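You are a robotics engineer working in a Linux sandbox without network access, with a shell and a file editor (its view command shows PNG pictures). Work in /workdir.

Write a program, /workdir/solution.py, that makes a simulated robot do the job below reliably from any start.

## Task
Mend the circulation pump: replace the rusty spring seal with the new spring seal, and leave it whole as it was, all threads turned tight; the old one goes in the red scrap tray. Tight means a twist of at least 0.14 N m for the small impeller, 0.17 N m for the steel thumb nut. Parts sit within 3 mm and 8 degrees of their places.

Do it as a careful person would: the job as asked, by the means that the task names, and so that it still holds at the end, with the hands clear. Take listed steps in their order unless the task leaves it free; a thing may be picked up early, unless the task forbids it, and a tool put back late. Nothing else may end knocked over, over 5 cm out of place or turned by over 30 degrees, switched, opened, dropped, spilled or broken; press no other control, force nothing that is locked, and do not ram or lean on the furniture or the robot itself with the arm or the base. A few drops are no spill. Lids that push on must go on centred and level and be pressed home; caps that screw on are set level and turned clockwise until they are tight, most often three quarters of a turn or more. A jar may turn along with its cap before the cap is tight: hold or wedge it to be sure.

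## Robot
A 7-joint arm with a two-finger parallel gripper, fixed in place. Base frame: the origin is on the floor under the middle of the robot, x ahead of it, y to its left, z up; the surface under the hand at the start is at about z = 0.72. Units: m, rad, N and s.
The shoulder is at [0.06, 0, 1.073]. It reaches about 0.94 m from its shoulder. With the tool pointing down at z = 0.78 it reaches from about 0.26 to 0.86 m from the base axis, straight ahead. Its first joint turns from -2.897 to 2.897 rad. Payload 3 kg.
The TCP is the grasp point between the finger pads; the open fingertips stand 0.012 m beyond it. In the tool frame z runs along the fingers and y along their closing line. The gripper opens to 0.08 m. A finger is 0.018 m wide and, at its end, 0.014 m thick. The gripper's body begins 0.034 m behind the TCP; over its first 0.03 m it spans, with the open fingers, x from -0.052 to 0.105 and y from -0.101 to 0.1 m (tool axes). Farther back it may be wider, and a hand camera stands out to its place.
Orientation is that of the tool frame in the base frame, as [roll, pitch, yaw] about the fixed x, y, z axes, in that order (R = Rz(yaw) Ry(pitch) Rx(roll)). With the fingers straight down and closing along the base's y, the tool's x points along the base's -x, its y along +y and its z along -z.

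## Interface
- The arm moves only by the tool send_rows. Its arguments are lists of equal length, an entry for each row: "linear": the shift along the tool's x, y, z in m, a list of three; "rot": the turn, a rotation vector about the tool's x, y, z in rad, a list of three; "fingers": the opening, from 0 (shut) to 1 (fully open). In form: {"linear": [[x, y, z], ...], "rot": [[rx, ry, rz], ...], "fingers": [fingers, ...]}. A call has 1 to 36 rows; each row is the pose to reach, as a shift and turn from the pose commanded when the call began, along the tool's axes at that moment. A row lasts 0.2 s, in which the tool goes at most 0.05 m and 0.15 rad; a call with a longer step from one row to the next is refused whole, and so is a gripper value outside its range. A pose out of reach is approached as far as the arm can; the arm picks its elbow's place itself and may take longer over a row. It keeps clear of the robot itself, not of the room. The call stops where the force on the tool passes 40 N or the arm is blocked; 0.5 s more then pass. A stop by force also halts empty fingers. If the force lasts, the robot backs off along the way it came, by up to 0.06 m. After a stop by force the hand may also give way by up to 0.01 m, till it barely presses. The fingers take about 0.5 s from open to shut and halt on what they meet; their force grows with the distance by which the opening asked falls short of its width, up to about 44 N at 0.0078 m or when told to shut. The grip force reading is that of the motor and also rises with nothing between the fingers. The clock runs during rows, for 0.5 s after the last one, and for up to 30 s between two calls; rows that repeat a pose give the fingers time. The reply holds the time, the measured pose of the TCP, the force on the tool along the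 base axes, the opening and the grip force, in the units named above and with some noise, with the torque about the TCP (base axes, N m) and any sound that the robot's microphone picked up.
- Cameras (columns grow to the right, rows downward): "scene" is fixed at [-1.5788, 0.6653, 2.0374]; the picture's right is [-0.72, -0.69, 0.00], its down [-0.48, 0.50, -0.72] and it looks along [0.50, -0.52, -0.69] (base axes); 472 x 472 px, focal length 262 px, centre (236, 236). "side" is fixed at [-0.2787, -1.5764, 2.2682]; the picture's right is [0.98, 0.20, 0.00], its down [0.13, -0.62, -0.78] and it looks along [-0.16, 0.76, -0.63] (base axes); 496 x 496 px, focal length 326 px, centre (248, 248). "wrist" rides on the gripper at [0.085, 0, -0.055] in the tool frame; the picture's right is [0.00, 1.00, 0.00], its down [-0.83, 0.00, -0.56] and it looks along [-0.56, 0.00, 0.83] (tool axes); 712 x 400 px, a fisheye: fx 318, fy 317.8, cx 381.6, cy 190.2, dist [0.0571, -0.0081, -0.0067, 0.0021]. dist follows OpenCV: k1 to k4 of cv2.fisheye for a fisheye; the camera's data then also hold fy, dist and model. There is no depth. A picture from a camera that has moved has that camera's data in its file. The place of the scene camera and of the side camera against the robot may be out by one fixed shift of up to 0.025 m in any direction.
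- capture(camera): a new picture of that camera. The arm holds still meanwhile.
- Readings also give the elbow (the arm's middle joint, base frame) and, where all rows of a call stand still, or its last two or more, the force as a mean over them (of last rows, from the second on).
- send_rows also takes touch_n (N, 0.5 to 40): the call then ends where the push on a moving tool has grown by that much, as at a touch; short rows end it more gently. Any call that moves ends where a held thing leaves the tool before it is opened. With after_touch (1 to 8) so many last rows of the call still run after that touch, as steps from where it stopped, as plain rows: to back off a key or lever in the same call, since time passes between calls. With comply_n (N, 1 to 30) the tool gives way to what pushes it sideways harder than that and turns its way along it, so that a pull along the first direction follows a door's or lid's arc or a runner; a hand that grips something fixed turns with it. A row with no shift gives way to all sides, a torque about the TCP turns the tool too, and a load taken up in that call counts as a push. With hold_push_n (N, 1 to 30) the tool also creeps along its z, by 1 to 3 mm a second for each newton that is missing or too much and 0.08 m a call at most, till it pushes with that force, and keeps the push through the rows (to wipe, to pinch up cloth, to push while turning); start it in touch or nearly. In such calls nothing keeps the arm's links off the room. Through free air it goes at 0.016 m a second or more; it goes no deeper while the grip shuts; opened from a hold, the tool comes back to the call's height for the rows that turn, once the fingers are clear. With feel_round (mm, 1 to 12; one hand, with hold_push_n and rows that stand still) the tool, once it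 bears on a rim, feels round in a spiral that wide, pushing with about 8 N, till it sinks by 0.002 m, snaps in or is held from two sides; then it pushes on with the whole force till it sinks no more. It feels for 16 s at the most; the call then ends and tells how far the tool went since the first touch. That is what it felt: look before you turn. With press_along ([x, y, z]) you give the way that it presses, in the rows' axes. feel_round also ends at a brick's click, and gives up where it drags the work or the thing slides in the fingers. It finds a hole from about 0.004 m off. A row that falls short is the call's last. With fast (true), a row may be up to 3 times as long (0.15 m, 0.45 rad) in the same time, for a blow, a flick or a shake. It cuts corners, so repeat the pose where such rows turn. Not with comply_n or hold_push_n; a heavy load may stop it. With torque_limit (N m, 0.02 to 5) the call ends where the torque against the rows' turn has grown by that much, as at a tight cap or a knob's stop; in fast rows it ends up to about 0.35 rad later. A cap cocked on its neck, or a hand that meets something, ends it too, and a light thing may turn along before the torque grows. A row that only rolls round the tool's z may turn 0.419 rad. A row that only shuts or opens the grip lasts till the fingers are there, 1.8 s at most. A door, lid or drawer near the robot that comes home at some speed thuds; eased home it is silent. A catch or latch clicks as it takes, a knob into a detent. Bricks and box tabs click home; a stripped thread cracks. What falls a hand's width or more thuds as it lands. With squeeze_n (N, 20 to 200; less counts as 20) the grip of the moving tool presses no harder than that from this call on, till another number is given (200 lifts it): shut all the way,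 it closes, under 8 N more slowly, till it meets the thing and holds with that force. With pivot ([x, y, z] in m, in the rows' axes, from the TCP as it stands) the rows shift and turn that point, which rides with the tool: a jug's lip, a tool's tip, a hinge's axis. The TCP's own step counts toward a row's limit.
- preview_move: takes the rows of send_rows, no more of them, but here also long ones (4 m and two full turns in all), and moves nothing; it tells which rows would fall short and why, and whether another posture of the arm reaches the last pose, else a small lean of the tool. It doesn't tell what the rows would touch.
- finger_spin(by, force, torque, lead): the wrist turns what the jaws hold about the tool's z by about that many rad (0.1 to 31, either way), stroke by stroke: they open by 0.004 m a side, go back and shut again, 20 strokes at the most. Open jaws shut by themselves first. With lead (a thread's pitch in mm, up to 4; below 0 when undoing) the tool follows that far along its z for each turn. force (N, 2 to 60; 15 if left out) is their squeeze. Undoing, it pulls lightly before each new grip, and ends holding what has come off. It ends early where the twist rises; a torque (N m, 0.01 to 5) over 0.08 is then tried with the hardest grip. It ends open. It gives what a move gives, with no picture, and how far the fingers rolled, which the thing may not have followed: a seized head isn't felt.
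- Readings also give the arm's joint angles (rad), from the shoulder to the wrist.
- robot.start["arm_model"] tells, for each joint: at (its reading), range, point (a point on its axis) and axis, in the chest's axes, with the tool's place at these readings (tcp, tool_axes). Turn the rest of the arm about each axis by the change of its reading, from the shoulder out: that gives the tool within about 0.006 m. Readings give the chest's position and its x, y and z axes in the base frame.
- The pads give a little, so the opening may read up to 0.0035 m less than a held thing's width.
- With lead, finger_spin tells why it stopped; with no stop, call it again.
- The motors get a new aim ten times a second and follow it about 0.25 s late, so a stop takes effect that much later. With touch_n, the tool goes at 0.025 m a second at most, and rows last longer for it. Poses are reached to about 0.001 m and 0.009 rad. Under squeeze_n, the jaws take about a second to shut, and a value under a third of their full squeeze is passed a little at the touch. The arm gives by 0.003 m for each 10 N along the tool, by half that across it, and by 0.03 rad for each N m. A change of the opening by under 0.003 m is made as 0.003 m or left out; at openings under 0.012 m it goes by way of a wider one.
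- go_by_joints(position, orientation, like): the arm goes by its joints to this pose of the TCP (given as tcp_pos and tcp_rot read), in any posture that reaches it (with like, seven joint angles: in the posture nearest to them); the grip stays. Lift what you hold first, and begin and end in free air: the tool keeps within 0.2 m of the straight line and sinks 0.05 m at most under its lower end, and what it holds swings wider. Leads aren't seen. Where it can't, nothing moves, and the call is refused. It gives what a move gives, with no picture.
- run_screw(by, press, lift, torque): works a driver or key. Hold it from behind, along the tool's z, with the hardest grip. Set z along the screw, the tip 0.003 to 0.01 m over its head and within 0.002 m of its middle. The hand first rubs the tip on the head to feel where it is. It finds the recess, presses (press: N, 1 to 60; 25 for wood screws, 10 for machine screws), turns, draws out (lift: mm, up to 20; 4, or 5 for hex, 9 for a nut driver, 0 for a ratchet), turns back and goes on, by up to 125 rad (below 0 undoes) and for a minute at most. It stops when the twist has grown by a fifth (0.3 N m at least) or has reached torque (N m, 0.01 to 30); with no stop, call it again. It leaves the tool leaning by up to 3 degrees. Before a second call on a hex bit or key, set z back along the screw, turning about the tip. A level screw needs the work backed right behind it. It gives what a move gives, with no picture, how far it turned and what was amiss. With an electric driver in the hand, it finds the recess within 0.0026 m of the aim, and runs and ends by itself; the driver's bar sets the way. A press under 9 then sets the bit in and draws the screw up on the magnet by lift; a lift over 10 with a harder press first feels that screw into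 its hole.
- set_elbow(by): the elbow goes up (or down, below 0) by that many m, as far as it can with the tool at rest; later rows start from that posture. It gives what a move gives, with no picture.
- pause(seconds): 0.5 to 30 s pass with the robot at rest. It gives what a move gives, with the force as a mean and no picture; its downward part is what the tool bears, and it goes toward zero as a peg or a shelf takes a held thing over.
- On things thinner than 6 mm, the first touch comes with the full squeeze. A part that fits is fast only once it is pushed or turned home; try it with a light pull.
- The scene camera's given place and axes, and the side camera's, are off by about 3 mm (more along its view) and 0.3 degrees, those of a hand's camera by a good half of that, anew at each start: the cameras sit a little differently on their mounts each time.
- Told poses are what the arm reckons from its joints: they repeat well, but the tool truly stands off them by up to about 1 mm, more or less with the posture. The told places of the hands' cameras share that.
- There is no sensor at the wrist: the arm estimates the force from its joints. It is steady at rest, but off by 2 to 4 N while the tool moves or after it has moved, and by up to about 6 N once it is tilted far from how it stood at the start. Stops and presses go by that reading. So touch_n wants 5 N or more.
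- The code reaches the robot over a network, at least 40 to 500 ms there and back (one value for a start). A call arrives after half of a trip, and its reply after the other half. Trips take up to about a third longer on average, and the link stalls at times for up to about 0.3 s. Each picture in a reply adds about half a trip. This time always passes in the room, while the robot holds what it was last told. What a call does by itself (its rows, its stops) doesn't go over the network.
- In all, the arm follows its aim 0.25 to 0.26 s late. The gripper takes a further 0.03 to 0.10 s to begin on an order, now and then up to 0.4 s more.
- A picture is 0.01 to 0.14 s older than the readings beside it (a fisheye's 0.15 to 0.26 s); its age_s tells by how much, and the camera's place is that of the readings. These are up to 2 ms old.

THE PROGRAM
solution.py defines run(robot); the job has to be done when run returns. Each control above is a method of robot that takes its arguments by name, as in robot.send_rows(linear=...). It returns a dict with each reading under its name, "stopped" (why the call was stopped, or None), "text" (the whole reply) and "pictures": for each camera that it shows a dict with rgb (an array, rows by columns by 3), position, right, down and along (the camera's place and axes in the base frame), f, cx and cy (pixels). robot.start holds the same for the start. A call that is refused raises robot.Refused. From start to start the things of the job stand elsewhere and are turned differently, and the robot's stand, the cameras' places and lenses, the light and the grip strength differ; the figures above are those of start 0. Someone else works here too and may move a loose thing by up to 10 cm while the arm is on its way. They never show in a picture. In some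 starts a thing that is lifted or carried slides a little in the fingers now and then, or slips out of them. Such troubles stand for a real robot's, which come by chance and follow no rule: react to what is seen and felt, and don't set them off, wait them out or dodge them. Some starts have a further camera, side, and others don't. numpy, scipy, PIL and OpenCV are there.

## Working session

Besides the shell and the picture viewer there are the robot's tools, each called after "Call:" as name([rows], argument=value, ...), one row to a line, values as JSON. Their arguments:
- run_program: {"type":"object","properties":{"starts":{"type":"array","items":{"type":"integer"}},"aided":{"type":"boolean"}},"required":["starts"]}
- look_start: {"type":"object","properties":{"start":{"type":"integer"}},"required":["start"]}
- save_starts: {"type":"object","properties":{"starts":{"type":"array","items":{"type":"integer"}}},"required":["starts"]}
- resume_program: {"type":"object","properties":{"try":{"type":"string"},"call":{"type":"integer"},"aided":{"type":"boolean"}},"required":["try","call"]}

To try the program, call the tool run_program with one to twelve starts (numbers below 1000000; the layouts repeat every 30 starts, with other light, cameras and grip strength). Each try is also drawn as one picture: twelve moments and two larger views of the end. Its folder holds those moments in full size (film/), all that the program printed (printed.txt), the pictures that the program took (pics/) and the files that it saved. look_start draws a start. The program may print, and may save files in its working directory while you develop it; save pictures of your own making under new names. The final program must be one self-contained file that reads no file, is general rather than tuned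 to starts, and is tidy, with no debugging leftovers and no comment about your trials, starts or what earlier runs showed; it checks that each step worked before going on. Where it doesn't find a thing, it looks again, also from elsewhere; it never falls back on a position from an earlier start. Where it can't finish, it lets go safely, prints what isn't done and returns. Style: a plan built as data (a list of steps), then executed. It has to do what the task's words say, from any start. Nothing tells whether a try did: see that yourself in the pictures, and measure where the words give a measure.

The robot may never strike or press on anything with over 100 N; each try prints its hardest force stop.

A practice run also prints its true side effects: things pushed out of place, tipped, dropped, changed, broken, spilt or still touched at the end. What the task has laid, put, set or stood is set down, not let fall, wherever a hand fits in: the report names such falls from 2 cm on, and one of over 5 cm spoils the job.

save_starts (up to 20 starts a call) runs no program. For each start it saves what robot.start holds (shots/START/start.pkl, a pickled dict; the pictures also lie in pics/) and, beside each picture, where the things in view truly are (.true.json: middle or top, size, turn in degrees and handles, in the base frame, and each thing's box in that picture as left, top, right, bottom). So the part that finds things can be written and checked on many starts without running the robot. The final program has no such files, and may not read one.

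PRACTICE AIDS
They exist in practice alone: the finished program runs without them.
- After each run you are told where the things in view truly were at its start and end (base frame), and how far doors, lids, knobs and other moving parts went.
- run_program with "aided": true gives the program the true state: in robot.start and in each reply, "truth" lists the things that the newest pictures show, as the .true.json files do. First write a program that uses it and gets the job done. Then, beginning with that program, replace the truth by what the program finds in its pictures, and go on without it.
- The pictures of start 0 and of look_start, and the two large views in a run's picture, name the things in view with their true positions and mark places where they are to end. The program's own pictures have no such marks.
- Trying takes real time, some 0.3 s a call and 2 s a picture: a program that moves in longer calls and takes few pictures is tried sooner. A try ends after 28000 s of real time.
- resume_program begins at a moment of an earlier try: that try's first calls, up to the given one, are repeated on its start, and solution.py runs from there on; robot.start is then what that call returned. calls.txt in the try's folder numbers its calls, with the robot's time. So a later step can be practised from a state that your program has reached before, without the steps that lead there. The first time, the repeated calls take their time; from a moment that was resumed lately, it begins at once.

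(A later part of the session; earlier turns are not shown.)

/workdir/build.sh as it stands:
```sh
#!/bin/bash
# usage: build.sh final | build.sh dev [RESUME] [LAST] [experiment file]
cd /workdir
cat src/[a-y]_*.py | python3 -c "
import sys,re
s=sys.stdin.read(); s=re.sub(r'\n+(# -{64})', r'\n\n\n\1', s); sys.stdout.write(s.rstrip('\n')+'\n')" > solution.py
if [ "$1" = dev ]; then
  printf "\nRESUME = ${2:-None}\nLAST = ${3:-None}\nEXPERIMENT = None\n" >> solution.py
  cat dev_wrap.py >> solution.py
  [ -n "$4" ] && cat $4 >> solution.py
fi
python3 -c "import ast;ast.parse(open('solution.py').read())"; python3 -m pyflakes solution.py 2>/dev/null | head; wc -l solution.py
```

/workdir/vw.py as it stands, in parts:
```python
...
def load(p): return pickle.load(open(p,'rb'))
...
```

```bash
cd /workdir && cat t_common.py t10.py sl.sh; cat runs/015_start0/printed.txt; ls runs | tail -8; ls shots | wc -l; ls runs/018_start14 runs/018_start14/pics | head -60
```

```text
import glob, pickle, numpy as np, cv2, time
import vw
src=''.join(open(f).read() for f in sorted(glob.glob('src/[a-y]_*.py')))
exec(compile(src,'main','exec'),globals())
def mk(p, mount=np.zeros(6)):
    if isinstance(p,str): p=vw.load(p)
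    v=View(p,np.array(p['tcp_pos']),Rotation.from_euler('xyz',p['tcp_rot']).as_matrix(),p.get('width',0.08),np.array(mount)); v.truth=p.get('truth'); return v
def draw(v,shape,pose,half=60,scale=4,g=0.6,txt=''):
    pts,_,_=outline(v,shape,np.array(pose,float)); c=v.pixels(np.array(pose[:3])+UP*max(d.top for d in shape)/2); x0,y0=int(c[0])-half,int(c[1])-half
    x0=int(np.clip(x0,-390,700)); y0=int(np.clip(y0,-390,390))
    im=cv2.copyMakeBorder(np.ascontiguousarray(v.picture['rgb'][:,:,::-1]),400,400,400,400,0)[y0+400:y0+400+2*half,x0+400:x0+400+2*half]
    im=vw.gamma(cv2.resize(im,(int(2*half*scale),)*2,interpolation=cv2.INTER_CUBIC),g)
    for a,b in (v.pixels(pts)-[x0,y0]+.5)*scale-.5: cv2.circle(im,(int(round(a*8)),int(round(b*8))),7,(0,0,255),-1,cv2.LINE_AA,3)
    im=im[::-1,::-1].copy(); cv2.putText(im,txt,(4,16),0,.5,(255,0,255),2); return im

def lv(run, n, mount=None):
    "the view taken at call n of a run"
    d=pickle.load(open(f'runs/{run}/views.pkl','rb'))[n]
    pic=dict(d['cam']); pic['rgb']=cv2.imread(f'runs/{run}/pics/{n+1:03d}_wrist.png' if False else sorted(glob.glob(f'runs/{run}/pics/*_wrist.png'))[1+sorted(pickle.load(open(f'runs/{run}/views.pkl','rb'))).index(n)])[:,:,::-1]
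    v=View(pic,d['tcp'],d['axes'],d['width'],d['mount'] if mount is None else mount); v.truth=d['truth']; return v
def calls(run): return sorted(pickle.load(open(f'runs/{run}/views.pkl','rb')))
def show(v,s=1,g=.8): return vw.gamma(cv2.resize(np.ascontiguousarray(v.picture['rgb'][::-1,::-1,::-1]),None,fx=s,fy=s),g)
def state(r,index=None):
    st=pickle.load(open(f'runs/{r}/states.pkl','rb')); s=st[max(st) if index is None else index]
    m=Mechanic.__new__(Mechanic); m.mount,m.hold=s['mount'],None; m.arm=Arm.__new__(Arm); vars(m.arm).update(s['arm'])
    b=m.bench=Bench.__new__(Bench); vars(b).update(st[1]['bench']); b.tray=s['bench']['tray']
    b.flat=b.CORNER+b.CELL*np.stack([*np.indices(b.SIZE),np.zeros(b.SIZE)],-1); b.cells=placed(b.pump,b.flat)
    m.parts={n:Part(KINDS[n],**p) for n,p in s['parts'].items()}; b.parts=list(m.parts.values())
    return m
from t_common import *
for r in ('018_start14','018_start26'):
    m=state(r); b=m.bench; part=m.parts['new seal']; m.parts['housing'].pose=None
    ms=(0,0.003,0.006,0.009,0.012); C=[b.heights(x,part) for x in ms]; pts=hand_points(part.kind.opening)
    ys=np.arange(0,360,6); print(r,' '*0); print('     '+''.join(f'{y:<10d}' for y in ys[::10]))
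    for t in (-52,-46,-40,-34,-28,-21,-14,-7,0,7,14,21,28):
        yaws=b.pump[3]+np.radians(ys); tl=np.full(len(ys),np.radians(t)); ax=tool_axes(yaws,tl); tcps=part.pose[:3]+part.kind.grip_height(tl)[:,None]*UP
        ok=sum(b.clearance(c+x*(c>b.level+.005),tcps,ax,pts)>0 for x,c in zip(ms,C))
        w=abs(m.arm.turn_to(tcps,yaws)[1]); s=m.arm.stretch(tcps,ax)
        print(f'{t:4d} '+''.join('.' if o==0 else ('r' if ss>1 else ('w' if ww>2.75 else ('abcde'[o-1] if ww>2.45 else str(o)))) for o,ww,ss in zip(ok,w,s)))
#!/bin/bash
# summary of a run's log
grep -E "====|< (survey|note_hold|recheck_hold|feel_top|offer|search)|!!|HEARD|feel_round|torque_limit|tilt -|tilt [1-9][0-9]" runs/$1/log.txt | grep -v "==== [0-9]* park" | sed -E 's/ +/ /g; s/stopped in //; s/the force on the tool changed.*/touch/; s/the torque grew.*/torque/' | cut -c1-${2:-200}
+y [ 0.0309  0.0322 -0.0495] True
+y [ 0.0395  0.0129 -0.0506] True
+y [ 0.0598  0.0125 -0.0508] True
+y [ 0.0847 -0.0001 -0.0495] False
+y [ 0.05    0.0135 -0.0691] True
+y [ 0.0698 -0.0004 -0.0703] False
+y [ 0.0898  0.0152 -0.0699] True
+y [ 0.0744  0.0147 -0.1002] True
+y [ 0.0999  0.015  -0.1004] True
+y [-0.0292  0.0338 -0.0486] True
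+y [-0.0456  0.0263 -0.0562] True
-y [ 0.029  -0.0402 -0.0491] True
-y [ 0.0406 -0.0258 -0.0509] True
-y [ 0.0604 -0.0255 -0.0494] True
-y [ 0.0848 -0.0006 -0.0504] False
-y [ 0.0506 -0.0256 -0.0704] True
-y [ 0.0697 -0.0256 -0.0701] True
-y [ 0.0896 -0.0153 -0.07  ] True
-y [ 0.075  -0.0221 -0.0999] True
-y [ 0.0993 -0.0152 -0.1003] True
-y [-0.03   -0.0234 -0.0485] True
-y [-0.0441 -0.0192 -0.0559] True
+x [ 0.0216  0.0002 -0.0446] False
+x [ 0.0217 -0.0004 -0.0471] False
+x [ 1.055e-01 -1.000e-04 -5.950e-02] True
+x [ 0.1122 -0.0005 -0.0856] True
+x [ 0.1122 -0.0006 -0.1004] True
+y [-0.0008  0.0384 -0.0198] True
+y [ 0.0006  0.0406 -0.0296] True
016_start23
016_start24
016_start4
016_start6
017_start0
018_start0
018_start14
018_start26
30
runs/018_start14:
calls.txt
film
film.png
log.txt
pics
printed.txt
solution.py
states.pkl
views.pkl

runs/018_start14/pics:
000_scene.json
000_scene.png
000_side.json
000_side.png
000_wrist.json
000_wrist.png
001_wrist.json
001_wrist.png
003_wrist.json
003_wrist.png
006_wrist.json
006_wrist.png
008_wrist.json
008_wrist.png
011_wrist.json
011_wrist.png
013_wrist.json
013_wrist.png
016_wrist.json
016_wrist.png
050_wrist.json
050_wrist.png
058_wrist.json
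058_wrist.png
085_wrist.json
085_wrist.png
092_wrist.json
092_wrist.png
118_wrist.json
118_wrist.png
125_wrist.json
125_wrist.png
138_wrist.json
138_wrist.png
144_wrist.json
144_wrist.png
156_wrist.json
156_wrist.png
163_wrist.json
163_wrist.png
183_wrist.json
183_wrist.png
190_wrist.json
190_wrist.png
202_wrist.json
202_wrist.png
205_wrist.json
205_wrist.png
```

View /workdir/runs/018_start26/film.png

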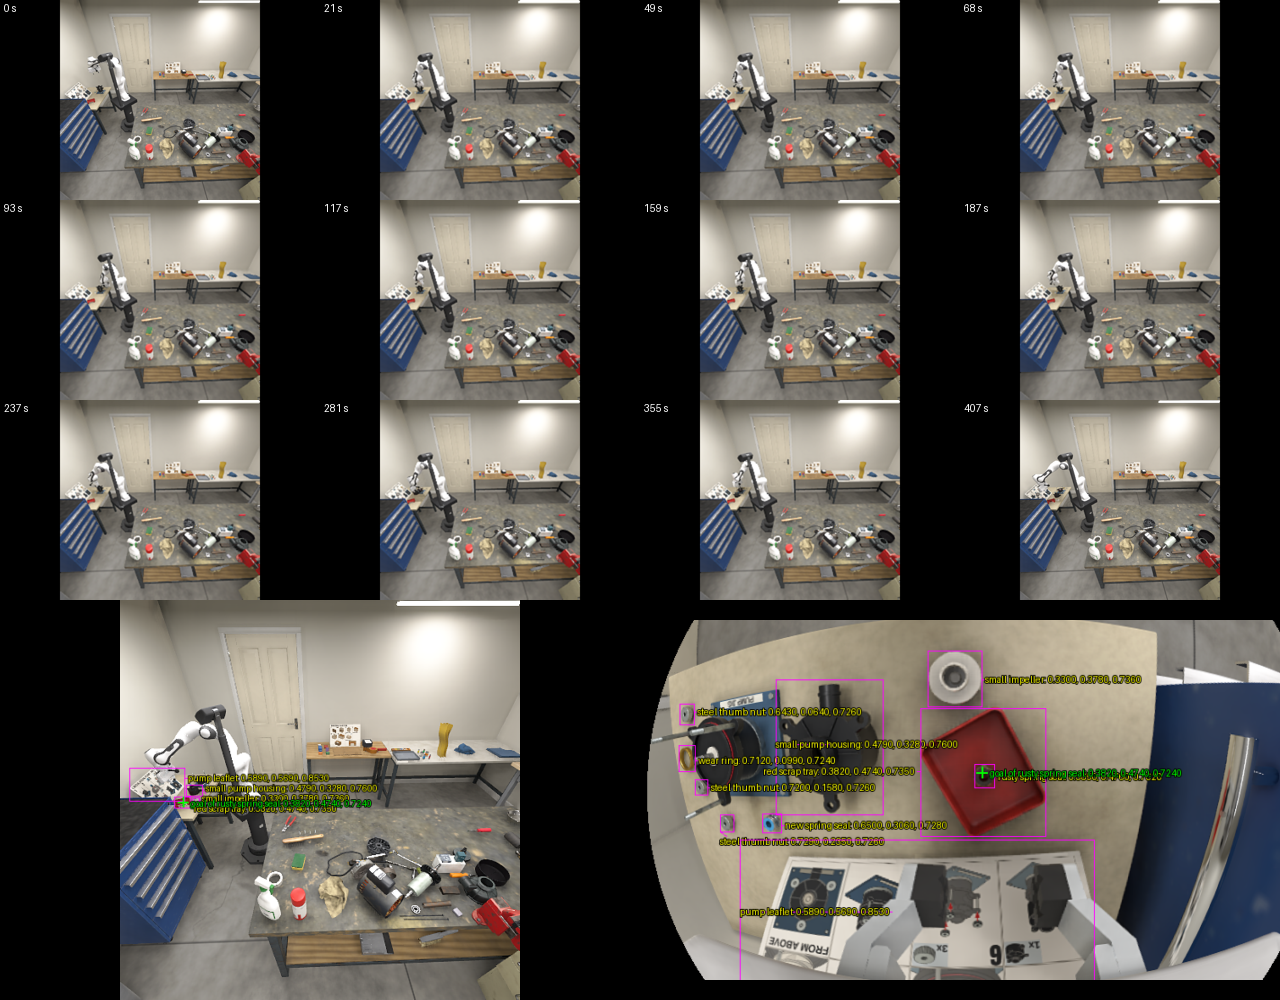

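```bash
cd /workdir && cat runs/018_start26/printed.txt; ls shots/26; python3 - <<'E'
import json
for t in json.load(open('/workdir/shots/26/pics/000_scene.true.json')) if True else []:
    print(t)
E
ls runs; cat ex7.py ex8.py | head -120
```

```text
put on new seal: there is no room for the hand
put on new seal: there is no room for the hand
put on new seal: there is no room for the hand
put on new seal: there is no room for the hand
put on new seal: there is no room for the hand
Not done from 15 put on new seal
pics
start.pkl
time_s
things
003_start0
004_start0
005_start0
006_start0
007_start14
007_start26
007_start27
007_start3
008_start0
009_start0
010_start0
011_start0
012_start0
013_start0
014_start0
015_start0
016_start1
016_start10
016_start11
016_start16
016_start18
016_start19
016_start20
016_start22
016_start23
016_start24
016_start4
016_start6
017_start0
018_start0
018_start14
018_start26
def run(robot):
    a = Arm(robot)
    y = np.radians(45); u = np.array([np.cos(y), np.sin(y), 0]); v = np.array([-u[1], u[0], 0]); C = np.array([0.5553, 0.2438, 0])
    def twist(p, name, wide, shuts):
        for shut in shuts:
            a.move(at(p, a.p[2]), f=wide/0.08); set_rel(a, 2.0); a.move(p, down(yaw_of(a.R)), hold=1); a.move(f=shut/0.08)
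            for by in (0.02, 0.03, 0.05, 0.1, 0.3, 1.0):
                r = roll(a, by, hold=2)
                print(name, shut, by, r['grip_force'], r['ft_torque'][2], r.get('heard'), [t[2] for t in tr(a.snap('k'), name) if np.linalg.norm(np.array(t[0][:2]) - p[:2]) < 0.01] if by in (0.02, 0.1, 1.0) else '')
        a.move(f=wide/0.08); a.move(at(a.p, 0.9))
    if robot.start['time_s'] > 700:
        twist(C + u*0.058 + Z*0.8565, 'nut', 0.034, (0.020, 0.0))
        n = C + 0.058*(u*np.cos(-2.182) + v*np.sin(-2.182))
        a.move(at(n, 0.9), f=0.034/0.08); a.move(at(n, 0.8592), hold=1); set_rel(a, 3.0)
        for k in range(2): stroke(a, 4.5, 0.020, 0.034, -0.0007)
        a.call('finger_spin', by=12, torque=0.3, lead=1.0); print(a.last['text'].split('\n')[-3:], tr(a.snap('k'), 'nut')); a.f = 0.45
        twist(n + Z*0.8565, 'nut', 0.034, (0.020, 0.0))
        return
    twist(C + Z*0.8405, 'impeller', 0.04, (0.025, 0.022, 0.0))
    t = np.radians(-80); o = np.array([np.cos(t), np.sin(t), 0]); w = np.array([-o[1], o[0], 0]); S = C + 0.058*o
    a.move(at(S + o*0.13, 0.9), f=0.4)
    for side, yaw, far, cases in (('-x', 100, 0.066, [(0, .05), (0, .07), (0, .09), (0, .112), (.06, .07), (.06, .112), (-.06, .112)]), ('+y', 10, 0.115, [(0, .045), (0, .112)]),
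                                  ('+x', -80, 0.135, [(0, .04), (0, .05), (0, .07), (0, .112), (.02, .112), (.035, .112), (-.035, .112), (.055, .112), (-.055, .112)])):
        a.move(at(S + o*0.15, 0.9)); face(a, np.radians(yaw))
        for s, h in cases:
            a.move(S + o*far + w*s + Z*(0.852 - h), down(np.radians(yaw)), hold=1)
            r = a.move(S + o*0.02 + w*s + Z*(0.852 - h), step=0.003, touch_n=6)
            d = a.R.T @ (at(S, 0.852) - r['tcp_pos'])
            print(side, s, h, 'stud tip in tool frame', np.round(d, 4), bool(r['stopped']))
            a.move(S + o*far + w*s + Z*(0.852 - h))
        a.move(at(a.p, 0.9))
def run(robot):
    a = Arm(robot)
    C = np.array([0.5553, 0.2438, 0])
    t = np.radians(-80); o = np.array([np.cos(t), np.sin(t), 0]); S = C + 0.058*o
    a.move(at(a.p, 0.9), f=0.3)
    a.move(at(S + o*0.13, 0.9))
    def probe(side, yaw, far, near, cases):
        a.move(at(S + o*0.13, 0.9)); face(a, np.radians(yaw)); R = down(np.radians(yaw))
        lat = R[:, 0] if 'y' in side else R[:, 1]
        for s, h in cases:
            a.move(S + o*far - lat*s + Z*(0.852 - h), R, hold=1)
            r = a.move(S + o*near - lat*s + Z*(0.852 - h), step=0.004, touch_n=6)
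            d = a.R.T @ (at(S, 0.852) - r['tcp_pos'])
            print(side, np.round(d, 4), bool(r['stopped']))
            a.move(S + o*far - lat*s + Z*(0.852 - h))
        a.move(at(a.p, 0.9))
    cs = [(.03, .05), (.04, .05), (.06, .05), (.085, .05), (.05, .07), (.07, .07), (.09, .07), (.075, .1), (.1, .1), (-.03, .05), (-.045, .055)]
    probe('+y', 10, 0.115, 0.0, cs)
    probe('-y', 190, 0.115, 0.0, cs)
    probe('+x', -80, 0.14, 0.02, [(0, .044), (0, .047), (0, .06), (0, .085), (0, .1)])
    probe('+y', 10, 0.115, 0.02, [(0, .02), (0, .03)])
```

```bash
cd /workdir && ls shots/26/pics; python3 - <<'E'
import json,glob
for f in glob.glob('/workdir/shots/26/pics/*.true.json')[:1]:
    d=json.load(open(f))
    for t in (d['things'] if isinstance(d,dict) else d): print(t)
E
cat t9.py | head -40
```

```text
000_scene.json
000_scene.png
000_scene.true.json
000_side.json
000_side.png
000_side.true.json
000_wrist.json
000_wrist.png
000_wrist.true.json
{'name': 'new spring seal', 'centre': [0.65, 0.306, 0.728], 'size': [0.023, 0.023, 0.016], 'yaw': -51.0, 'tilt': 0, 'foot_top_z': [0.72, 0.736], 'box': [445, 125, 461, 142]}
{'name': 'small pump housing', 'centre': [0.588, 0.206, 0.828], 'size': [0.113, 0.141, 0.08], 'yaw': -45.0, 'tilt': 0, 'foot_top_z': [0.788, 0.868], 'box': [351, 72, 436, 157]}
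{'name': 'small impeller', 'centre': [0.59, 0.209, 0.823], 'size': [0.056, 0.056, 0.031], 'yaw': -45.0, 'tilt': 0, 'foot_top_z': [0.807, 0.838], 'box': [389, 120, 411, 134]}
{'name': 'steel thumb nut', 'centre': [0.631, 0.25, 0.847], 'size': [0.025, 0.025, 0.013], 'yaw': -45.0, 'tilt': 0, 'foot_top_z': [0.841, 0.854], 'box': [421, 147, 441, 166]}
{'name': 'steel thumb nut', 'centre': [0.533, 0.219, 0.847], 'size': [0.025, 0.025, 0.013], 'yaw': -45.0, 'tilt': 0, 'foot_top_z': [0.841, 0.854], 'box': [398, 70, 422, 92]}
{'name': 'steel thumb nut', 'centre': [0.601, 0.151, 0.847], 'size': [0.025, 0.025, 0.013], 'yaw': -45.0, 'tilt': 0, 'foot_top_z': [0.841, 0.854], 'box': [342, 124, 363, 145]}
{'name': 'red scrap tray', 'top': [0.382, 0.474, 0.724], 'size': [0.11, 0.09], 'yaw': -106.0}
from t_common import *
ims=[]
for r in ('018_start14','018_start26'):
    st=pickle.load(open(f'runs/{r}/states.pkl','rb'))
    b=Bench.__new__(Bench); vars(b).update(st[1]['bench']); s=st[max(st)]; b.tray=s['bench']['tray']
    b.flat=b.CORNER+b.CELL*np.stack([*np.indices(b.SIZE),np.zeros(b.SIZE)],-1); b.cells=placed(b.pump,b.flat)
    P={n:Part(KINDS[n],**p) for n,p in s['parts'].items()}; b.parts=list(P.values())
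    H=b.heights(0.0)-b.level
    im=cv2.applyColorMap(np.clip(H/.3*255+25*b.top,0,255).astype(np.uint8),cv2.COLORMAP_JET); im[(H==0)&~b.top]=0
    c=[n for n in calls(r) if n<st[1]['call']]
    ims+=[show(lv(r,c[-4])),cv2.resize(im[::-1,::-1][100:230,120:351],(712,400),interpolation=cv2.INTER_NEAREST)]
cv2.imwrite('v/a.png',vw.grid(ims,2))
```

```bash
cd /workdir && python3 - <<'E'
import json,glob,numpy as np
for s in range(30):
    T={}
    for f in glob.glob(f'/workdir/shots/{s}/pics/*.true.json'):
        d=json.load(open(f))
        for t in (d['things'] if isinstance(d,dict) else d): T.setdefault(t['name'],t)
    h=T.get('small pump housing'); 
    if not h: print(s,'no housing',list(T)); continue
    yaw=np.radians(h['yaw']+90); u=np.array([np.cos(yaw),np.sin(yaw)]); v=np.array([-u[1],u[0]]); C=np.array(h['centre'][:2])+0.0035*u
    def uv(t): 
        p=np.array((t.get('centre') or t.get('top'))[:2])-C; return (round(p@u*1000),round(p@v*1000))
    L=T.get('pump leaflet'); S=T.get('new spring seal')
    rob=-C
    print(s,'pump',np.round(C,3),'yaw-bearing',round((np.degrees(yaw-np.arctan2(C[1],C[0]-.06))+180)%360-180),'seal',uv(S) if S else None,'tray',uv(T['red scrap tray']) if 'red scrap tray' in T else None,'leaflet',(uv(L),L['size'],round((L['yaw']-h['yaw']+180)%360-180),L.get('tilt'),L.get('foot_top_z')) if L else None)
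E
```

```text
0 pump [0.555 0.243] yaw-bearing 19 seal (-4, 291) tray (-22, 389) leaflet ((209, 104), [0.42, 0.193, 0.265], -4, 0, [0.72, 0.985])
1 pump [0.519 0.42 ] yaw-bearing 3 seal (-81, 231) tray (-10, 435) leaflet None
2 pump [0.625 0.455] yaw-bearing 6 seal (-13, 112) tray (-47, 338) leaflet None
3 pump [0.59 0.42] yaw-bearing 7 seal (81, 156) tray (-12, 375) leaflet None
4 pump [0.59 0.42] yaw-bearing 7 seal (-30, 207) tray (79, 274) leaflet None
5 pump [0.625 0.243] yaw-bearing 22 seal (22, 181) tray (25, 332) leaflet None
6 pump [0.555 0.314] yaw-bearing 13 seal (-83, 225) tray (64, 187) leaflet None
7 pump [0.625 0.314] yaw-bearing 16 seal (136, 139) tray (-32, 170) leaflet None
8 pump [0.59 0.42] yaw-bearing 7 seal (81, 184) tray (-51, 202) leaflet None
9 pump [0.59 0.42] yaw-bearing 7 seal (68, 193) tray (39, 321) leaflet None
10 pump [0.484 0.385] yaw-bearing 3 seal (13, 180) tray (42, 358) leaflet None
11 pump [0.555 0.385] yaw-bearing 7 seal (-108, 157) tray (47, 277) leaflet None
12 pump [0.625 0.314] yaw-bearing 16 seal (118, 141) tray (81, 293) leaflet None
13 pump [0.625 0.385] yaw-bearing 11 seal (86, 114) tray (65, 268) leaflet None
14 pump [0.22  0.566] yaw-bearing 16 seal (102, 87) tray (-77, 162) leaflet None
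15 pump [0.555 0.314] yaw-bearing 13 seal (-48, 110) tray (85, 278) leaflet None
16 pump [0.661 0.42 ] yaw-bearing 10 seal (-49, 215) tray (-41, 370) leaflet None
17 pump [0.59  0.279] yaw-bearing 17 seal (109, 165) tray (16, 351) leaflet None
18 pump [0.555 0.385] yaw-bearing 7 seal (-76, 200) tray (68, 306) leaflet None
19 pump [0.59  0.279] yaw-bearing 17 seal (-88, 202) tray (-10, 435) leaflet None
20 pump [0.625 0.314] yaw-bearing 16 seal (-68, 299) tray (44, 159) leaflet None
21 pump [0.59  0.279] yaw-bearing 17 seal (76, 180) tray (-65, 391) leaflet None
22 pump [0.59  0.279] yaw-bearing 17 seal (-25, 202) tray (57, 349) leaflet None
23 pump [0.519 0.42 ] yaw-bearing 3 seal (-102, 359) tray (18, 287) leaflet None
24 pump [0.59  0.279] yaw-bearing 17 seal (-37, 221) tray (62, 223) leaflet None
25 pump [0.555 0.456] yaw-bearing 2 seal (-81, 157) tray (50, 245) leaflet None
26 pump [0.59  0.208] yaw-bearing 24 seal (111, 27) tray (40, 335) leaflet None
27 pump [0.661 0.35 ] yaw-bearing 15 seal (-64, 344) tray (-7, 217) leaflet None
28 pump [0.484 0.314] yaw-bearing 8 seal (35, 247) tray (-57, 378) leaflet None
29 pump [0.625 0.243] yaw-bearing 22 seal (-63, 133) tray (83, 293) leaflet None
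```

```bash
cd /workdir && ./build.sh dev None 1
```

```text
1336 solution.py
```

Call:
run_program(starts=[2,3,7,8,9,12,13,15,17,21,25,29], aided=true)

```text
start 2: the program ran to its end; ended at 28 s after 15 calls; force stops 0; side effects: none; picture: runs/019_start2/film.png
truly, at the start (base frame, m): new spring seal middle [0.537, 0.525, 0.728], turned 135.0 degrees; small pump housing middle [0.623, 0.453, 0.828], turned -45.0 degrees; small impeller middle [0.626, 0.456, 0.823], turned -45.0 degrees; steel thumb nut middle [0.667, 0.497, 0.847], turned -45.0 degrees; steel thumb nut middle [0.569, 0.466, 0.847], turned -45.0 degrees; steel thumb nut middle [0.636, 0.399, 0.847], turned -45.0 degrees; red scrap tray top [0.353, 0.661, 0.724], turned -159.0 degrees
truly, at the end (base frame, m): new spring seal middle [0.537, 0.525, 0.728], turned 135.0 degrees; small pump housing middle [0.623, 0.453, 0.828], turned -45.0 degrees; small impeller middle [0.626, 0.456, 0.823], turned -45.0 degrees; steel thumb nut middle [0.667, 0.497, 0.847], turned -45.0 degrees; steel thumb nut middle [0.569, 0.466, 0.847], turned -45.0 degrees; steel thumb nut middle [0.636, 0.399, 0.847], turned -45.0 degrees; red scrap tray top [0.353, 0.661, 0.724], turned -159.0 degrees; pump leaflet middle [0.722, 0.702, 0.853], turned -45.0 degrees; red scrap tray middle [0.353, 0.661, 0.735], turned -159.0 degrees
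done, 28 s, cpu 4

start 3: the program ran to its end; ended at 24 s after 15 calls; force stops 0; side effects: none; picture: runs/019_start3/film.png
truly, at the start (base frame, m): new spring seal middle [0.538, 0.588, 0.728], turned -74.0 degrees; small pump housing middle [0.588, 0.418, 0.828], turned -45.0 degrees; steel thumb nut middle [0.632, 0.462, 0.847], turned -45.0 degrees; steel thumb nut middle [0.533, 0.431, 0.847], turned -45.0 degrees; steel thumb nut middle [0.601, 0.363, 0.847], turned -45.0 degrees; red scrap tray top [0.317, 0.677, 0.724], turned -77.0 degrees
truly, at the end (base frame, m): new spring seal middle [0.538, 0.588, 0.728], turned -74.0 degrees; small pump housing middle [0.588, 0.418, 0.828], turned -45.0 degrees; steel thumb nut middle [0.632, 0.462, 0.847], turned -45.0 degrees; steel thumb nut middle [0.533, 0.431, 0.847], turned -45.0 degrees; steel thumb nut middle [0.601, 0.363, 0.847], turned -45.0 degrees; red scrap tray top [0.317, 0.677, 0.724], turned -77.0 degrees; pump leaflet middle [0.668, 0.689, 0.853], turned -36.0 degrees; red scrap tray middle [0.317, 0.677, 0.735], turned -77.0 degrees
done, 24 s, cpu 4

start 7: the program ran to its end; ended at 27 s after 15 calls; force stops 0; side effects: none; picture: runs/019_start7/film.png
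truly, at the start (base frame, m): new spring seal middle [0.623, 0.509, 0.728], turned -28.0 degrees; small pump housing middle [0.623, 0.312, 0.828], turned -45.0 degrees; steel thumb nut middle [0.667, 0.356, 0.847], turned -45.0 degrees; steel thumb nut middle [0.569, 0.325, 0.847], turned -45.0 degrees; steel thumb nut middle [0.636, 0.258, 0.847], turned -45.0 degrees; red scrap tray top [0.482, 0.412, 0.724], turned -15.0 degrees; red scrap tray middle [0.482, 0.412, 0.735], turned -15.0 degrees
truly, at the end (base frame, m): new spring seal middle [0.623, 0.509, 0.728], turned -28.0 degrees; small pump housing middle [0.623, 0.312, 0.828], turned -45.0 degrees; steel thumb nut middle [0.667, 0.356, 0.847], turned -45.0 degrees; steel thumb nut middle [0.569, 0.325, 0.847], turned -45.0 degrees; steel thumb nut middle [0.636, 0.258, 0.847], turned -45.0 degrees; red scrap tray top [0.482, 0.412, 0.724], turned -15.0 degrees; red scrap tray middle [0.482, 0.412, 0.735], turned -15.0 degrees; pump leaflet middle [0.684, 0.644, 0.853], turned -43.0 degrees
done, 27 s, cpu 4

start 8: the program ran to its end; ended at 26 s after 15 calls; force stops 0; side effects: none; picture: runs/019_start8/film.png
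truly, at the start (base frame, m): new spring seal middle [0.518, 0.608, 0.728], turned 128.0 degrees; small pump housing middle [0.588, 0.418, 0.828], turned -45.0 degrees; steel thumb nut middle [0.632, 0.462, 0.847], turned -45.0 degrees; steel thumb nut middle [0.533, 0.431, 0.847], turned -45.0 degrees; steel thumb nut middle [0.601, 0.363, 0.847], turned -45.0 degrees; red scrap tray top [0.412, 0.527, 0.724], turned 101.0 degrees
truly, at the end (base frame, m): new spring seal middle [0.518, 0.608, 0.728], turned 128.0 degrees; small pump housing middle [0.588, 0.418, 0.828], turned -45.0 degrees; steel thumb nut middle [0.632, 0.462, 0.847], turned -45.0 degrees; steel thumb nut middle [0.533, 0.431, 0.847], turned -45.0 degrees; steel thumb nut middle [0.601, 0.363, 0.847], turned -45.0 degrees; red scrap tray top [0.412, 0.527, 0.724], turned 101.0 degrees; red scrap tray middle [0.412, 0.527, 0.735], turned 101.0 degrees; pump leaflet middle [0.663, 0.692, 0.853], turned -35.0 degrees
done, 26 s, cpu 3

start 9: the program ran to its end; ended at 21 s after 15 calls; force stops 0; side effects: none; picture: runs/019_start9/film.png
truly, at the start (base frame, m): new spring seal middle [0.502, 0.605, 0.728], turned 160.0 degrees; small pump housing middle [0.588, 0.418, 0.828], turned -45.0 degrees; steel thumb nut middle [0.631, 0.462, 0.847], turned -45.0 degrees; steel thumb nut middle [0.533, 0.431, 0.847], turned -45.0 degrees; steel thumb nut middle [0.601, 0.364, 0.847], turned -45.0 degrees; red scrap tray top [0.391, 0.675, 0.724], turned 88.0 degrees
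truly, at the end (base frame, m): new spring seal middle [0.502, 0.605, 0.728], turned 160.0 degrees; small pump housing middle [0.588, 0.418, 0.828], turned -45.0 degrees; steel thumb nut middle [0.631, 0.462, 0.847], turned -45.0 degrees; steel thumb nut middle [0.533, 0.431, 0.847], turned -45.0 degrees; steel thumb nut middle [0.601, 0.364, 0.847], turned -45.0 degrees; red scrap tray top [0.391, 0.675, 0.724], turned 88.0 degrees; red scrap tray middle [0.391, 0.675, 0.735], turned 88.0 degrees; pump leaflet middle [0.571, 0.796, 0.853], turned -45.0 degrees
done, 22 s, cpu 3

start 12: the program ran to its end; ended at 23 s after 15 calls; force stops 0; side effects: none; picture: runs/019_start12/film.png
truly, at the start (base frame, m): new spring seal middle [0.609, 0.498, 0.728], turned 111.0 degrees; small pump housing middle [0.623, 0.312, 0.828], turned -45.0 degrees; steel thumb nut middle [0.667, 0.356, 0.847], turned -45.0 degrees; steel thumb nut middle [0.569, 0.325, 0.847], turned -45.0 degrees; steel thumb nut middle [0.636, 0.258, 0.847], turned -45.0 degrees; red scrap tray top [0.476, 0.579, 0.724], turned 9.0 degrees
truly, at the end (base frame, m): new spring seal middle [0.609, 0.498, 0.728], turned 111.0 degrees; small pump housing middle [0.623, 0.312, 0.828], turned -45.0 degrees; steel thumb nut middle [0.667, 0.356, 0.847], turned -45.0 degrees; steel thumb nut middle [0.569, 0.325, 0.847], turned -45.0 degrees; steel thumb nut middle [0.636, 0.258, 0.847], turned -45.0 degrees; red scrap tray top [0.476, 0.579, 0.724], turned 9.0 degrees; red scrap tray middle [0.476, 0.579, 0.735], turned 9.0 degrees; pump leaflet middle [0.649, 0.683, 0.853], turned -44.0 degrees
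done, 23 s, cpu 4

start 13: the program ran to its end; ended at 25 s after 15 calls; force stops 0; side effects: none; picture: runs/019_start13/film.png
truly, at the start (base frame, m): new spring seal middle [0.606, 0.527, 0.728], turned 63.0 degrees; small pump housing middle [0.623, 0.383, 0.828], turned -45.0 degrees; steel thumb nut middle [0.667, 0.426, 0.847], turned -45.0 degrees; steel thumb nut middle [0.569, 0.395, 0.847], turned -45.0 degrees; steel thumb nut middle [0.636, 0.328, 0.847], turned -45.0 degrees; red scrap tray top [0.482, 0.621, 0.724], turned -90.0 degrees
truly, at the end (base frame, m): new spring seal middle [0.606, 0.527, 0.728], turned 63.0 degrees; small pump housing middle [0.623, 0.383, 0.828], turned -45.0 degrees; steel thumb nut middle [0.667, 0.426, 0.847], turned -45.0 degrees; steel thumb nut middle [0.569, 0.395, 0.847], turned -45.0 degrees; steel thumb nut middle [0.636, 0.328, 0.847], turned -45.0 degrees; red scrap tray top [0.482, 0.621, 0.724], turned -90.0 degrees; red scrap tray middle [0.482, 0.621, 0.735], turned -90.0 degrees; pump leaflet middle [0.653, 0.758, 0.853], turned -45.0 degrees
done, 25 s, cpu 4

start 15: the program ran to its end; ended at 23 s after 15 calls; force stops 0; side effects: none; picture: runs/019_start15/film.png
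truly, at the start (base frame, m): new spring seal middle [0.444, 0.358, 0.728], turned 125.0 degrees; small pump housing middle [0.553, 0.312, 0.828], turned -45.0 degrees; steel thumb nut middle [0.596, 0.356, 0.847], turned -45.0 degrees; steel thumb nut middle [0.498, 0.325, 0.847], turned -45.0 degrees; steel thumb nut middle [0.565, 0.258, 0.847], turned -45.0 degrees; red scrap tray top [0.419, 0.571, 0.724], turned -162.0 degrees
truly, at the end (base frame, m): new spring seal middle [0.444, 0.358, 0.728], turned 125.0 degrees; small pump housing middle [0.553, 0.312, 0.828], turned -45.0 degrees; steel thumb nut middle [0.596, 0.356, 0.847], turned -45.0 degrees; steel thumb nut middle [0.498, 0.325, 0.847], turned -45.0 degrees; steel thumb nut middle [0.565, 0.258, 0.847], turned -45.0 degrees; red scrap tray top [0.419, 0.571, 0.724], turned -162.0 degrees; red scrap tray middle [0.419, 0.571, 0.735], turned -162.0 degrees; pump leaflet middle [0.6, 0.657, 0.853], turned -45.0 degrees
done, 23 s, cpu 4

start 17: the program ran to its end; ended at 26 s after 15 calls; force stops 0; side effects: none; picture: runs/019_start17/film.png
truly, at the start (base frame, m): new spring seal middle [0.551, 0.473, 0.728], turned 119.0 degrees; small pump housing middle [0.588, 0.277, 0.828], turned -45.0 degrees; steel thumb nut middle [0.632, 0.32, 0.847], turned -45.0 degrees; steel thumb nut middle [0.533, 0.289, 0.847], turned -45.0 degrees; steel thumb nut middle [0.601, 0.222, 0.847], turned -45.0 degrees; red scrap tray top [0.354, 0.539, 0.724], turned -107.0 degrees
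truly, at the end (base frame, m): new spring seal middle [0.551, 0.473, 0.728], turned 119.0 degrees; small pump housing middle [0.588, 0.277, 0.828], turned -45.0 degrees; steel thumb nut middle [0.632, 0.32, 0.847], turned -45.0 degrees; steel thumb nut middle [0.533, 0.289, 0.847], turned -45.0 degrees; steel thumb nut middle [0.601, 0.222, 0.847], turned -45.0 degrees; red scrap tray top [0.354, 0.539, 0.724], turned -107.0 degrees; red scrap tray middle [0.354, 0.539, 0.735], turned -107.0 degrees; pump leaflet middle [0.612, 0.637, 0.853], turned -46.0 degrees
done, 26 s, cpu 4

start 21: the program ran to its end; ended at 25 s after 15 calls; force stops 0; side effects: none; picture: runs/019_start21/film.png
truly, at the start (base frame, m): new spring seal middle [0.517, 0.46, 0.728], turned 151.0 degrees; small pump housing middle [0.588, 0.277, 0.828], turned -45.0 degrees; steel thumb nut middle [0.632, 0.32, 0.847], turned -45.0 degrees; steel thumb nut middle [0.533, 0.289, 0.847], turned -45.0 degrees; steel thumb nut middle [0.601, 0.222, 0.847], turned -45.0 degrees; red scrap tray top [0.268, 0.51, 0.724], turned 105.0 degrees
truly, at the end (base frame, m): new spring seal middle [0.517, 0.46, 0.728], turned 151.0 degrees; small pump housing middle [0.588, 0.277, 0.828], turned -45.0 degrees; steel thumb nut middle [0.632, 0.32, 0.847], turned -45.0 degrees; steel thumb nut middle [0.533, 0.289, 0.847], turned -45.0 degrees; steel thumb nut middle [0.601, 0.222, 0.847], turned -45.0 degrees; red scrap tray top [0.268, 0.51, 0.724], turned 105.0 degrees; pump leaflet middle [0.665, 0.602, 0.853], turned -45.0 degrees; red scrap tray middle [0.268, 0.51, 0.735], turned 105.0 degrees
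done, 25 s, cpu 4

start 25: the program ran to its end; ended at 26 s after 15 calls; force stops 0; side effects: none; picture: runs/019_start25/film.png
truly, at the start (base frame, m): new spring seal middle [0.387, 0.51, 0.728], turned -124.0 degrees; small pump housing middle [0.553, 0.454, 0.828], turned -45.0 degrees; steel thumb nut middle [0.596, 0.497, 0.847], turned -45.0 degrees; steel thumb nut middle [0.498, 0.466, 0.847], turned -45.0 degrees; steel thumb nut middle [0.565, 0.399, 0.847], turned -45.0 degrees; red scrap tray top [0.417, 0.665, 0.724], turned -78.0 degrees; red scrap tray middle [0.417, 0.665, 0.735], turned -78.0 degrees
truly, at the end (base frame, m): new spring seal middle [0.387, 0.51, 0.728], turned -124.0 degrees; small pump housing middle [0.553, 0.454, 0.828], turned -45.0 degrees; steel thumb nut middle [0.596, 0.497, 0.847], turned -45.0 degrees; steel thumb nut middle [0.498, 0.466, 0.847], turned -45.0 degrees; steel thumb nut middle [0.565, 0.399, 0.847], turned -45.0 degrees; red scrap tray top [0.417, 0.665, 0.724], turned -78.0 degrees; red scrap tray middle [0.417, 0.665, 0.735], turned -78.0 degrees; pump leaflet middle [0.641, 0.735, 0.853], turned -48.0 degrees
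done, 26 s, cpu 4

start 29: the program ran to its end; ended at 24 s after 15 calls; force stops 0; side effects: none; picture: runs/019_start29/film.png
truly, at the start (base frame, m): new spring seal middle [0.487, 0.293, 0.728], turned -153.0 degrees; small pump housing middle [0.623, 0.241, 0.828], turned -45.0 degrees; steel thumb nut middle [0.667, 0.285, 0.847], turned -45.0 degrees; steel thumb nut middle [0.569, 0.254, 0.847], turned -45.0 degrees; steel thumb nut middle [0.636, 0.187, 0.847], turned -45.0 degrees; red scrap tray top [0.477, 0.51, 0.724], turned 10.0 degrees
truly, at the end (base frame, m): new spring seal middle [0.487, 0.293, 0.728], turned -153.0 degrees; small pump housing middle [0.623, 0.241, 0.828], turned -45.0 degrees; steel thumb nut middle [0.667, 0.285, 0.847], turned -45.0 degrees; steel thumb nut middle [0.569, 0.254, 0.847], turned -45.0 degrees; steel thumb nut middle [0.636, 0.187, 0.847], turned -45.0 degrees; red scrap tray top [0.477, 0.51, 0.724], turned 10.0 degrees; red scrap tray middle [0.477, 0.51, 0.735], turned 10.0 degrees; pump leaflet middle [0.666, 0.59, 0.853], turned -45.0 degrees
done, 24 s, cpu 4
```

```bash
cd /workdir && for s in 18 20 22; do echo == $s; ls runs/016_start$s | tr '\n' ' '; tail -25 runs/016_start$s/printed.txt | cut -c1-260; done
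```

```text
== 18
calls.txt film film.png log.txt p01.pkl p02.pkl p03.pkl p04.pkl p05.pkl p06.pkl p07.pkl p08.pkl p09.pkl p10.pkl p11.pkl p12.pkl p13.pkl p14.pkl p15.pkl p16.pkl p17.pkl p18.pkl p19.pkl p20.pkl p21.pkl p22.pkl p23.pkl p24.pkl p25.pkl pics printed.txt solution.py 1 stopped in row 5: the held thing left the tool; the commanded pose is now the measured one
== 20
calls.txt film film.png log.txt p01.pkl p02.pkl p03.pkl p04.pkl p05.pkl p06.pkl p07.pkl p08.pkl p09.pkl p10.pkl p11.pkl p12.pkl p13.pkl p14.pkl p15.pkl p16.pkl p17.pkl p18.pkl p19.pkl p20.pkl p21.pkl p22.pkl p23.pkl p24.pkl p25.pkl pics printed.txt solution.py 1 stopped in row 3: the held thing left the tool; the commanded pose is now the measured one
== 22
calls.txt film film.png log.txt p01.pkl p02.pkl p03.pkl p04.pkl p05.pkl p06.pkl p07.pkl p08.pkl p09.pkl p10.pkl p11.pkl p12.pkl p13.pkl p14.pkl p15.pkl p16.pkl p17.pkl p18.pkl p19.pkl p20.pkl pics printed.txt solution.py 1 stopped in row 5: the held thing left the tool; the commanded pose is now the measured one
Traceback (most recent call last):
  File "solution.py", line 116, in run
    s = s2; a.move(at(s, 0.77), hold=1); a.move(at(s, 0.7365), hold=1); a.move(f=0.017/0.08); look('grip')
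                                         ~~~~~~^^^^^^^^^^^^^^^^^^^^^^^
  File "solution.py", line 30, in move
    if rep['stopped'] and 'as was asked' not in rep['stopped']: raise RuntimeError(rep['stopped'])
                                                                ^^^^^^^^^^^^^^^^^^^^^^^^^^^^^^^^^^
RuntimeError: stopped in row 2: the force on the tool passed its limit at 40 N (the readings are from after the stop); the commanded pose is now the measured one
```

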